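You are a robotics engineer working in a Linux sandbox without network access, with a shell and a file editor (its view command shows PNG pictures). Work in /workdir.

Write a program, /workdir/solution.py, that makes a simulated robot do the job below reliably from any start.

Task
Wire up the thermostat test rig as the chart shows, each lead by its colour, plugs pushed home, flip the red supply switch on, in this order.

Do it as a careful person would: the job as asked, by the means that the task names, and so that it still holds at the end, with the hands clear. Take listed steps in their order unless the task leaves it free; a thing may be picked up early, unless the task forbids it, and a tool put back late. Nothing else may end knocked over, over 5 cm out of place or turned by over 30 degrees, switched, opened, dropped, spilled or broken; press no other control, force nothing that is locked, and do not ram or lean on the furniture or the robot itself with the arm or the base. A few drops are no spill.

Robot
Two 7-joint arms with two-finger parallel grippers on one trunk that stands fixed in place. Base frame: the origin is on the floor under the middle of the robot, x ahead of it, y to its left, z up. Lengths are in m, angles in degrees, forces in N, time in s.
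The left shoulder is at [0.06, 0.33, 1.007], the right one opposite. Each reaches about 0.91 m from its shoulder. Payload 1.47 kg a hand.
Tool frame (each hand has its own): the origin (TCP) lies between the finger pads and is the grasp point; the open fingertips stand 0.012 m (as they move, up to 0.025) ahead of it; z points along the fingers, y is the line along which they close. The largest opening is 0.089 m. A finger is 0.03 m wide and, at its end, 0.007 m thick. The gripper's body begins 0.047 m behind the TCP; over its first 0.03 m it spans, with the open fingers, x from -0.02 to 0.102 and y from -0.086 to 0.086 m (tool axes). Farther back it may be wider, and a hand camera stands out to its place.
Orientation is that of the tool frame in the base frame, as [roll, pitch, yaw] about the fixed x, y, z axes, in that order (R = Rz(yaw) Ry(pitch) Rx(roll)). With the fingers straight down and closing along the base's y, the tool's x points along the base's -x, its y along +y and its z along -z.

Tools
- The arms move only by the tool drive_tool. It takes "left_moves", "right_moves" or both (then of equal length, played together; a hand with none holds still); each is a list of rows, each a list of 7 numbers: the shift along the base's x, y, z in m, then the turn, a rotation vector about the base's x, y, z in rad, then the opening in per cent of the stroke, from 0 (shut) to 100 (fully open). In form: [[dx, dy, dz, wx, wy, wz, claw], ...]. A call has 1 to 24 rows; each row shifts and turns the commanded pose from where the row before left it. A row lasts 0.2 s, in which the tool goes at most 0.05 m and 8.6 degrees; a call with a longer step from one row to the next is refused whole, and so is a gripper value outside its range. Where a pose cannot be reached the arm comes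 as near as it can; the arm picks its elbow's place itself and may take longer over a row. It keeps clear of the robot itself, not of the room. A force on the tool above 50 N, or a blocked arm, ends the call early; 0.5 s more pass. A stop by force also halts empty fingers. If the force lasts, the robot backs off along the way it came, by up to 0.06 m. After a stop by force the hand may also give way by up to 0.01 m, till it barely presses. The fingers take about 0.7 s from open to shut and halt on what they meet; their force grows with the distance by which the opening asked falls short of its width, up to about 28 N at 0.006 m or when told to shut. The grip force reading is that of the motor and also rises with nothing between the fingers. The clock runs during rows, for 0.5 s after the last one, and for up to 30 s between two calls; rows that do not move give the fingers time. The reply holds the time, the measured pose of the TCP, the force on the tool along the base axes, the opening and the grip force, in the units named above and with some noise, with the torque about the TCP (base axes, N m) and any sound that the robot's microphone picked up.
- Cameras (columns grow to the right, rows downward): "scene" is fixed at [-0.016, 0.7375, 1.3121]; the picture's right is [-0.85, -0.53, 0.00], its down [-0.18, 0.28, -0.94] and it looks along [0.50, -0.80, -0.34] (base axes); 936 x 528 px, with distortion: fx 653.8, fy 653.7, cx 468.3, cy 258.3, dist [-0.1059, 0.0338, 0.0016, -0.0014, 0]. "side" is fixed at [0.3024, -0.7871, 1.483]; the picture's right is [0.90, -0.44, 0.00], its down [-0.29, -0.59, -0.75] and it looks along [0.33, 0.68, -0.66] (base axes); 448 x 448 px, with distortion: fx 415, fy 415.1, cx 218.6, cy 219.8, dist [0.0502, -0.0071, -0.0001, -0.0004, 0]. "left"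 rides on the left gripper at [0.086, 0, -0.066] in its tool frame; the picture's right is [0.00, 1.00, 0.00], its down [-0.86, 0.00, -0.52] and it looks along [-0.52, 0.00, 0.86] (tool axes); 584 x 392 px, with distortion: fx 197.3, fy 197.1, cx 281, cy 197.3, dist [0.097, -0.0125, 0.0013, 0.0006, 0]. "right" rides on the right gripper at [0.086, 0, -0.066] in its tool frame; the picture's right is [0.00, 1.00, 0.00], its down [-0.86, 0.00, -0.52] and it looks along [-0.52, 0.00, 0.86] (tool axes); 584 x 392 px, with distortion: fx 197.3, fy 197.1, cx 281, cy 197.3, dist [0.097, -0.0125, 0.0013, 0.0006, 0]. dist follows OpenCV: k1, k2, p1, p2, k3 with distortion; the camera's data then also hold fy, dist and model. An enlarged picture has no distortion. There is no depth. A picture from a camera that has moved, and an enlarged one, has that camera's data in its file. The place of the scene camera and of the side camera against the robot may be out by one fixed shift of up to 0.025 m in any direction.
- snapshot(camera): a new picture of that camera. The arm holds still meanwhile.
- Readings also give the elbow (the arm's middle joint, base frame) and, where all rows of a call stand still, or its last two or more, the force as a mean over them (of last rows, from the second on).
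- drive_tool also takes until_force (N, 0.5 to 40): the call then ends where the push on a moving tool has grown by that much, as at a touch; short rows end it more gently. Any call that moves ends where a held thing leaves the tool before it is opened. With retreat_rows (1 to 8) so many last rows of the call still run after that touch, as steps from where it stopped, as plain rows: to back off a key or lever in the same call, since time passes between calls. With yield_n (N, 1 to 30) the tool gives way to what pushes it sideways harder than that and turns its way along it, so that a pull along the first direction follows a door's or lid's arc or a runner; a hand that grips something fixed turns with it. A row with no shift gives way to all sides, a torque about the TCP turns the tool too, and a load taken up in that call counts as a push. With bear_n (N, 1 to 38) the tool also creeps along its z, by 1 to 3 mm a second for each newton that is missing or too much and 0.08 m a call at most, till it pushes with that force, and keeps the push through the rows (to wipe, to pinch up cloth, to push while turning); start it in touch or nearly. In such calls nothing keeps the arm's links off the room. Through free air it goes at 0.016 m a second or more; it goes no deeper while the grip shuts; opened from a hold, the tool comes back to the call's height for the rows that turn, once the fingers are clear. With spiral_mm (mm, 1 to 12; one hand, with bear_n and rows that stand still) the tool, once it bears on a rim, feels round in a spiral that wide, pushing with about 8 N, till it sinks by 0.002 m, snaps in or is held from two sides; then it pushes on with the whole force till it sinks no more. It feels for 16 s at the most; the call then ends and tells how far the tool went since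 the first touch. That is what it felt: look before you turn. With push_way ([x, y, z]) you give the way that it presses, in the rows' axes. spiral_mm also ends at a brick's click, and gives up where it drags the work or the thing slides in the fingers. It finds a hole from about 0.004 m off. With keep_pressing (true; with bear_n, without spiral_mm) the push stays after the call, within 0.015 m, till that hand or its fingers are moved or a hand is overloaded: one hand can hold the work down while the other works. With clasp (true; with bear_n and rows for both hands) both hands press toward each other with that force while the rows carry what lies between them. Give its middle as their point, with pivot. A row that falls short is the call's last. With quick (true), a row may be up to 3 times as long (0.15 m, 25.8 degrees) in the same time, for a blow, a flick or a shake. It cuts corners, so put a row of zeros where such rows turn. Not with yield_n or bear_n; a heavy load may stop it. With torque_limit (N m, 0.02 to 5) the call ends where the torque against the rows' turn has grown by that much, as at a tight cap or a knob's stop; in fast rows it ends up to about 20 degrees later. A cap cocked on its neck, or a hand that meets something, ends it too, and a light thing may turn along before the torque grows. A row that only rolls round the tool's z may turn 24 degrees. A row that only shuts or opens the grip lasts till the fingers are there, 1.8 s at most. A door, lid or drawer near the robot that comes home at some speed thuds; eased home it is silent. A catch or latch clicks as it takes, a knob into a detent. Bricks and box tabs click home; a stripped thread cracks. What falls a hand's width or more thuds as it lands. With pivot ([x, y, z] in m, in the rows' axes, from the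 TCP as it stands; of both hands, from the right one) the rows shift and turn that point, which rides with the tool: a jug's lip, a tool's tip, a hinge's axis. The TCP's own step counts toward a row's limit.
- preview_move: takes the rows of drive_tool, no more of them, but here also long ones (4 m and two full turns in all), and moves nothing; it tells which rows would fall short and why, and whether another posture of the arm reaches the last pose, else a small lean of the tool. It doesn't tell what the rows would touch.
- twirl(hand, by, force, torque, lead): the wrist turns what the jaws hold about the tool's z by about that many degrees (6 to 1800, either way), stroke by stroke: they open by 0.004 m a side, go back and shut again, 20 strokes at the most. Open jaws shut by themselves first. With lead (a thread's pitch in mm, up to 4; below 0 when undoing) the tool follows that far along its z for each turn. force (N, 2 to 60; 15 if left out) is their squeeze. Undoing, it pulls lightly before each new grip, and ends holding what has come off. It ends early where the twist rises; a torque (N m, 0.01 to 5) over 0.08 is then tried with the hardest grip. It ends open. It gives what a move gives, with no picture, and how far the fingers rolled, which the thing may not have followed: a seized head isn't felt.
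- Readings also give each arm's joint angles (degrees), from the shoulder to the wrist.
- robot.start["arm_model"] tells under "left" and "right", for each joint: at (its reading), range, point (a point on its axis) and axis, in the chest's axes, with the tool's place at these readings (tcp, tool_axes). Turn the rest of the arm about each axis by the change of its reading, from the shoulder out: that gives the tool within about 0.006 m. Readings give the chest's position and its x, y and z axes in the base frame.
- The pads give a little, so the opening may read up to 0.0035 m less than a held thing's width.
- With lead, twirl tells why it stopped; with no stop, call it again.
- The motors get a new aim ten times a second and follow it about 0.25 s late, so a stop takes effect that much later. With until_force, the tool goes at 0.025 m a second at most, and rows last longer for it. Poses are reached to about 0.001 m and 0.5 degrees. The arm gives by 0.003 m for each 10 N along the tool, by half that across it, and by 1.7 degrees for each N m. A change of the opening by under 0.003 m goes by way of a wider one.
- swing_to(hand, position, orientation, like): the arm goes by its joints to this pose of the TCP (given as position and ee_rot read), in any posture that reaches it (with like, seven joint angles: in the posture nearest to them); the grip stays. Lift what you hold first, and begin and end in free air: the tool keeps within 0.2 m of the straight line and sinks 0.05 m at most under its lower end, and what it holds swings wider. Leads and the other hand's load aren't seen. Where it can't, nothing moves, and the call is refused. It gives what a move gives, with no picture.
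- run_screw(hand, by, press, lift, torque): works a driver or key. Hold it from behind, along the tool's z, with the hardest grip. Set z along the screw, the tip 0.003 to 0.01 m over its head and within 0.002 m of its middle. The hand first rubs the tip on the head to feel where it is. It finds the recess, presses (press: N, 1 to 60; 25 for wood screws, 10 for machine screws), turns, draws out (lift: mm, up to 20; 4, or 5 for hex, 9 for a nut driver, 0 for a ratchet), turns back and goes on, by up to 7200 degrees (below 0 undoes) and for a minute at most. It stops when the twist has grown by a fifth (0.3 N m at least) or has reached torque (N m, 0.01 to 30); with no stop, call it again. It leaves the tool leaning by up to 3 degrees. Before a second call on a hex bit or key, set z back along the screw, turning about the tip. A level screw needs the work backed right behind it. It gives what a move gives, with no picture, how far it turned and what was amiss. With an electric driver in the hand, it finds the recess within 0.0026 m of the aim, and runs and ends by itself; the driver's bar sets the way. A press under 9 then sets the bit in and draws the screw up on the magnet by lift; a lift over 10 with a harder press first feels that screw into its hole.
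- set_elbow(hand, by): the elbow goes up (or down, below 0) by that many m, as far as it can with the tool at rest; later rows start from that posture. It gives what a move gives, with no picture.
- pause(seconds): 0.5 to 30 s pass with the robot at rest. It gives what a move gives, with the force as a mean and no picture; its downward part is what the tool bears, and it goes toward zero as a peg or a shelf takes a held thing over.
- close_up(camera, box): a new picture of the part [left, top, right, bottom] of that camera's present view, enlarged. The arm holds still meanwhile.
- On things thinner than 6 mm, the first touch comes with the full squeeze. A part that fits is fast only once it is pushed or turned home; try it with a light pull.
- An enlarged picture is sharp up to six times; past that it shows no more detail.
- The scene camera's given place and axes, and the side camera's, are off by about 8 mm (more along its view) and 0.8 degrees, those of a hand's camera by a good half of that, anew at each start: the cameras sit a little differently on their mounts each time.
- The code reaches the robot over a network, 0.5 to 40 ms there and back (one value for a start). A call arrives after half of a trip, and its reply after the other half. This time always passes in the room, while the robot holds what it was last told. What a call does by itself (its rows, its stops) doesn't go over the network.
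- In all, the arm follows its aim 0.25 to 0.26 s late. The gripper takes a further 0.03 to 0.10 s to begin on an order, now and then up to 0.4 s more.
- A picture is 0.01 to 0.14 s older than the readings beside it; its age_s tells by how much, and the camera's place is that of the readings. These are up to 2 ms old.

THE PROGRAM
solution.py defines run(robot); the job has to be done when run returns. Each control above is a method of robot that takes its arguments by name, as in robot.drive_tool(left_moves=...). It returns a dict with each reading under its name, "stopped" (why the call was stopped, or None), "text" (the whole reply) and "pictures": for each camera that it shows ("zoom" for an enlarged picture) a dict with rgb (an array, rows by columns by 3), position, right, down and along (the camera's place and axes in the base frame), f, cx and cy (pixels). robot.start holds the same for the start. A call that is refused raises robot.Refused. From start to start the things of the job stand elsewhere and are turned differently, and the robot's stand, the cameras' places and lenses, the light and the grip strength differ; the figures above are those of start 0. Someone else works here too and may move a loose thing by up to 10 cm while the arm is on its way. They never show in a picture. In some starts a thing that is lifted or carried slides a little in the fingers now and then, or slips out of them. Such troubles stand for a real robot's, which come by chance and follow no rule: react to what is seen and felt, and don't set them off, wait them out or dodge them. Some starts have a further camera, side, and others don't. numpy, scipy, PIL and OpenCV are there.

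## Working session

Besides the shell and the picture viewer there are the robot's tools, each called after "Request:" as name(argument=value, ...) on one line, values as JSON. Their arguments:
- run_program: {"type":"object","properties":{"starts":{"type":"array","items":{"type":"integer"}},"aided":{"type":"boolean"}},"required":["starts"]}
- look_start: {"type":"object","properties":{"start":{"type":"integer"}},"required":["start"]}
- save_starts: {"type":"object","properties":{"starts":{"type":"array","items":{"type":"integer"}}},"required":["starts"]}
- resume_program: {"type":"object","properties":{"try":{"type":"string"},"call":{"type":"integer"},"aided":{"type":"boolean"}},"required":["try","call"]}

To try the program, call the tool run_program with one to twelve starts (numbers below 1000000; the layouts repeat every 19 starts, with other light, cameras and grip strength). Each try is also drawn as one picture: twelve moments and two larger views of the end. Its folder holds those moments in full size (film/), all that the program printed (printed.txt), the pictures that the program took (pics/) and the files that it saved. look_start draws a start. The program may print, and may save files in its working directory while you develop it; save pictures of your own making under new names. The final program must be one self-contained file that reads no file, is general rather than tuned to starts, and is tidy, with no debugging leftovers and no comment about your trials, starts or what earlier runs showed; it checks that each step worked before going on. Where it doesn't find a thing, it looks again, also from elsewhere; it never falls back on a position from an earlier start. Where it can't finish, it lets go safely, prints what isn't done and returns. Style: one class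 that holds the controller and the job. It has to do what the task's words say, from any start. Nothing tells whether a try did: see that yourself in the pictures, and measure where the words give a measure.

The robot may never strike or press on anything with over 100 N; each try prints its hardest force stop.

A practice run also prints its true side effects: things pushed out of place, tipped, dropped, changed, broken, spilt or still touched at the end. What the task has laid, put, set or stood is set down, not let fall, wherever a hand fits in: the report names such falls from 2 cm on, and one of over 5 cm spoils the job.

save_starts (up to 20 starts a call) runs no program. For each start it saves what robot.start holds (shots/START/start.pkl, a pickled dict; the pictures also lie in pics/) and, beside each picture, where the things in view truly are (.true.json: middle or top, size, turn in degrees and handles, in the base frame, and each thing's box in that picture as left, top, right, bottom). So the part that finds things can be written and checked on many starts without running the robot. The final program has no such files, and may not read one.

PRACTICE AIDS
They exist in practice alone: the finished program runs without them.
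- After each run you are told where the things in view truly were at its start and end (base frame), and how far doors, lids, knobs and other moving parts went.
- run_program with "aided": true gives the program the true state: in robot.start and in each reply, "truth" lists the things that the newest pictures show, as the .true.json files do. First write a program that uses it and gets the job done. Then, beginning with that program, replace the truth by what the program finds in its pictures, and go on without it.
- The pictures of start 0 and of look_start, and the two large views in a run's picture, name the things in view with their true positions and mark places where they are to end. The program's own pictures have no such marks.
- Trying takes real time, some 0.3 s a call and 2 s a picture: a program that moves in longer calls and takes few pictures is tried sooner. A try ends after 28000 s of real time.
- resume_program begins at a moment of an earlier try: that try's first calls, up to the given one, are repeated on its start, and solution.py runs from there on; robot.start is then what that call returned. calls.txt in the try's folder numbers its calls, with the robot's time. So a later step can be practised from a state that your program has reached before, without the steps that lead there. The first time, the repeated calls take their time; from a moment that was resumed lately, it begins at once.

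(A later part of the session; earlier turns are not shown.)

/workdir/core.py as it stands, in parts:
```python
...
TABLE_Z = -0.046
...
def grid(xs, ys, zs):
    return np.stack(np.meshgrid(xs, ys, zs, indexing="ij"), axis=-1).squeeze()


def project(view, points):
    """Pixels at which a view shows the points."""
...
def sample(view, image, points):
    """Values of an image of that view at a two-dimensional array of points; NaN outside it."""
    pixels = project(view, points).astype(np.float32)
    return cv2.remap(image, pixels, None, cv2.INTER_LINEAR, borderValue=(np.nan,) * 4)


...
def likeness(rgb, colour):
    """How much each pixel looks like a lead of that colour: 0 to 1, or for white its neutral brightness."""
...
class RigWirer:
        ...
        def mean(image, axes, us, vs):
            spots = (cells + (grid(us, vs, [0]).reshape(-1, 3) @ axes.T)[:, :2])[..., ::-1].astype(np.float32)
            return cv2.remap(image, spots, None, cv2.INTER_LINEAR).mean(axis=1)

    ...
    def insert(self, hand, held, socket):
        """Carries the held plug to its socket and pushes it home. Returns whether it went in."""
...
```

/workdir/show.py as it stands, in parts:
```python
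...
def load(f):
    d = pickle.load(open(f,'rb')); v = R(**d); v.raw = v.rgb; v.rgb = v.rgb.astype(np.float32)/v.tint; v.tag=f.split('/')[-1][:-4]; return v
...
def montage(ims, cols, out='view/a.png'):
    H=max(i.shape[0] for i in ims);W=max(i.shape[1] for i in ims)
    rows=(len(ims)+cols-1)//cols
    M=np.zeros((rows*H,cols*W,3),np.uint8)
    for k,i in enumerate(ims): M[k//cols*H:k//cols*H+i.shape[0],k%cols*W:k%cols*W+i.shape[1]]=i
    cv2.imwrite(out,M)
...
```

View /workdir/view/b.png

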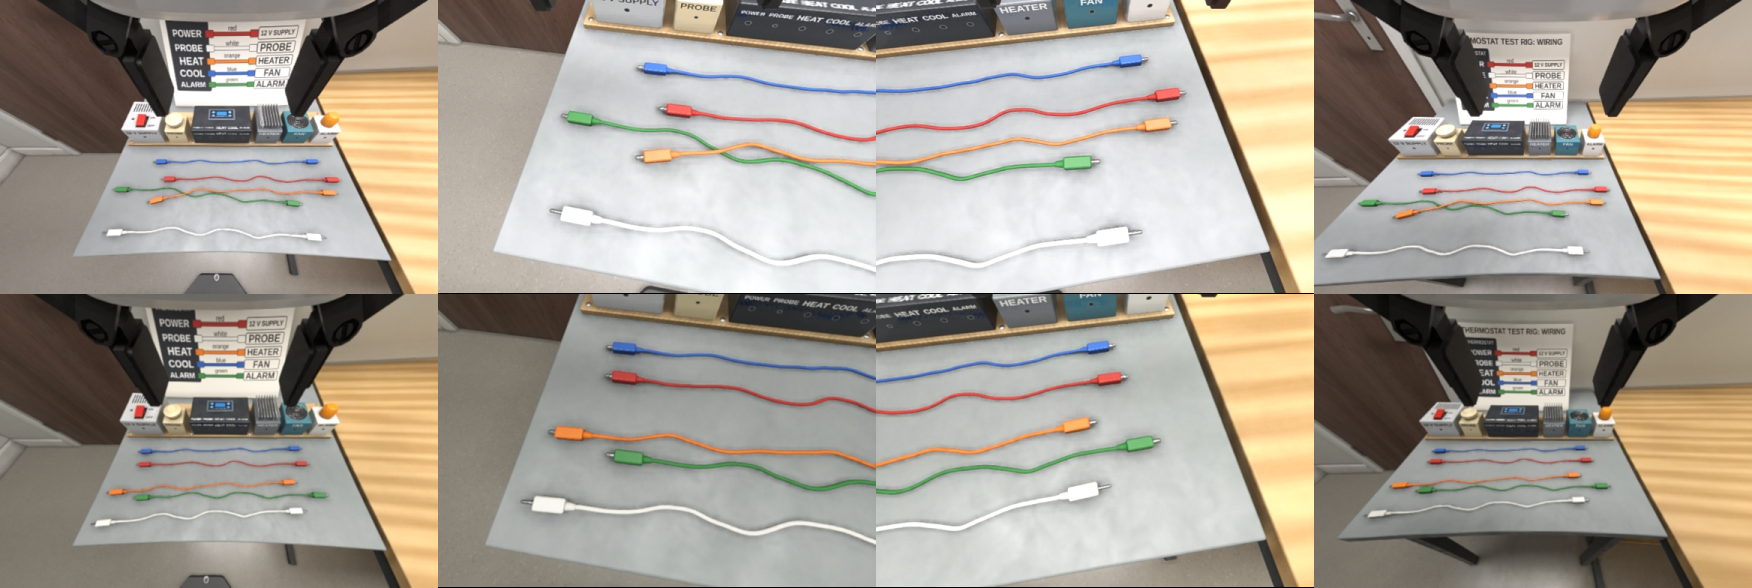

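```bash
cd /workdir && python3 - <<'EOF'
import sys; sys.path.insert(0,'/workdir')
from show import *
from core import *
ims=[];l=[];g=[]
for r,t in (('008_start10',21),('008_start10',22),('008_start10',25),('008_start13',21),('008_start13',22),('008_start13',25),('007',42),('007',44),('007',50),('007',26)):
    f=glob.glob(f'runs/{r}*/v{t:03d}*.pkl')[0]; v=load(f); ft=pickle.load(open(f[:-4]+'.fit','rb'))
    c=project(v,ft['fit']['centre']).astype(int); col=ft['fit']['colour']
    def crop(a): 
        a=np.pad(a,((200,200),(200,200),(0,0))); return cv2.resize(np.ascontiguousarray(a[c[1]+200-150:c[1]+200+150,c[0]+200-70:c[0]+200+70][::-1,::-1]),None,fx=1.3,fy=1.3)
    ims.append(crop((255*(v.raw[...,::-1]/255)**0.7).astype(np.uint8)))
    L=likeness(v.rgb,col); L=L/255 if col=='white' else L
    l.append(crop(np.repeat((np.clip(L,0,1)*255).astype(np.uint8)[...,None],3,2)))
    lg=cv2.GaussianBlur(np.log(v.rgb+15),(0,0),1.2); G=np.sqrt((cv2.Sobel(lg,-1,1,0)**2+cv2.Sobel(lg,-1,0,1)**2).sum(-1))
    g.append(crop(np.repeat(np.clip(G*150,0,255).astype(np.uint8)[...,None],3,2)))
montage(ims+l+g,10,'view/b.png')
EOF
```

```text
(no output)
```

View /workdir/view/b.png

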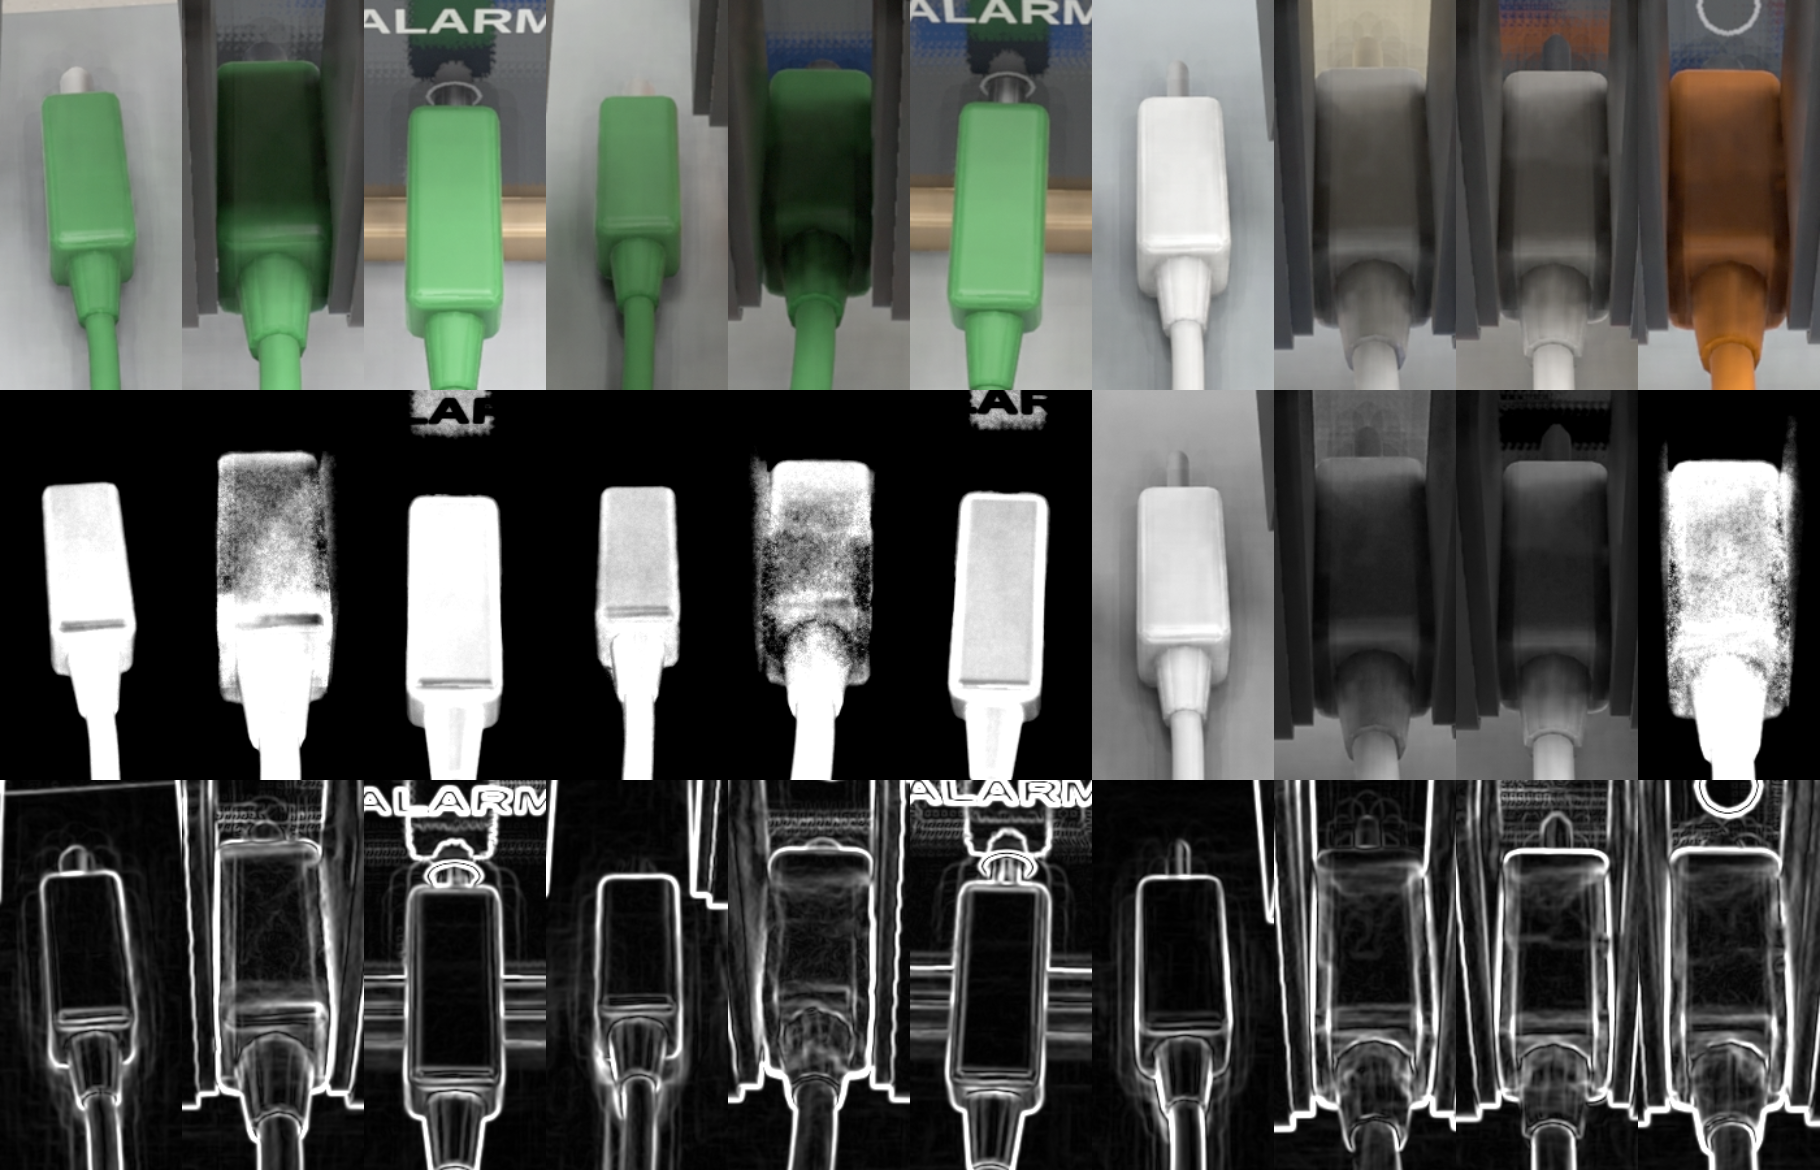

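```bash
cd /workdir && python3 - <<'EOF'
import sys; sys.path.insert(0,'/workdir')
from show import *
from core import *
ims=[]
for r in ('008_start10','008_start13'):
  for t in (28,29):
    v=load(glob.glob(f'runs/{r}*/v{t:03d}*.pkl')[0])
    g=grid(np.arange(0.075,-0.005,-0.00025),np.arange(0.275,0.185,-0.00025),[0.0325])
    im=np.nan_to_num(sample(v,v.raw.astype(np.float32),g)); ims.append(im[...,::-1].astype(np.uint8).copy())
    d=cv2.GaussianBlur(im.mean(-1),(0,0),6); d[:,150:]=255; d[:80]=255; d[240:]=255; d[:,:50]=255
    k=np.unravel_index(d.argmin(),d.shape); print(g[k],d[k])
    red=likeness(im,'red')>0.6; print(g[red].mean(0), g[red].min(0), g[red].max(0), v.eye)
for r in ('008_start10','008_start13'):
    v=load(glob.glob(f'runs/{r}*/v016*.pkl')[0]);w=load(glob.glob(f'runs/{r}*/v017*.pkl')[0])
    g=grid(np.arange(0.0,-0.36,-0.002),np.arange(0.36,-0.42,-0.002),[TABLE_Z])
    im=np.where((g[...,1]>0)[...,None],np.nan_to_num(sample(v,v.raw.astype(np.float32),g)),np.nan_to_num(sample(w,w.raw.astype(np.float32),g)))
    b=im.mean(-1); 
    print('front',g[np.abs(np.diff(b[135:,60:90].mean(1))).argmax()+135,0,0],'left',g[0,np.abs(np.diff(b[100:110,:50].mean(0))).argmax(),1],'right',g[0,np.abs(np.diff(b[130:140,330:].mean(0))).argmax()+330,1])
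    ims.append(im[...,::-1].astype(np.uint8).copy())
montage(ims,4,'view/b.png')
EOF
```

```text
[0.0415  0.25075 0.0325 ] 75.14489
[0.04047411 0.2259057  0.0325    ] [0.01475 0.21275 0.0325 ] [0.06575 0.23925 0.0325 ] [-0.09811782  0.17942399  0.14848821]
[0.02925 0.23775 0.0325 ] 93.79412
[0.03780192 0.22537386 0.0325    ] [0.01475 0.2125  0.0325 ] [0.057   0.23875 0.0325 ] [-0.0962244   0.17990523  0.15031049]
[0.0405  0.25125 0.0325 ] 66.27124
[0.03970113 0.22613098 0.0325    ] [0.014  0.213  0.0325] [0.065  0.2395 0.0325] [-0.09038181  0.18440639  0.14066391]
[0.02775 0.23775 0.0325 ] 69.1406
[0.03660001 0.22572008 0.0325    ] [0.013  0.213  0.0325] [0.05625 0.23975 0.0325 ] [-0.08795355  0.18174497  0.14043692]
front -0.328 left 0.30399999999999994 right -0.35200000000000065
front -0.334 left 0.30399999999999994 right -0.35200000000000065
```

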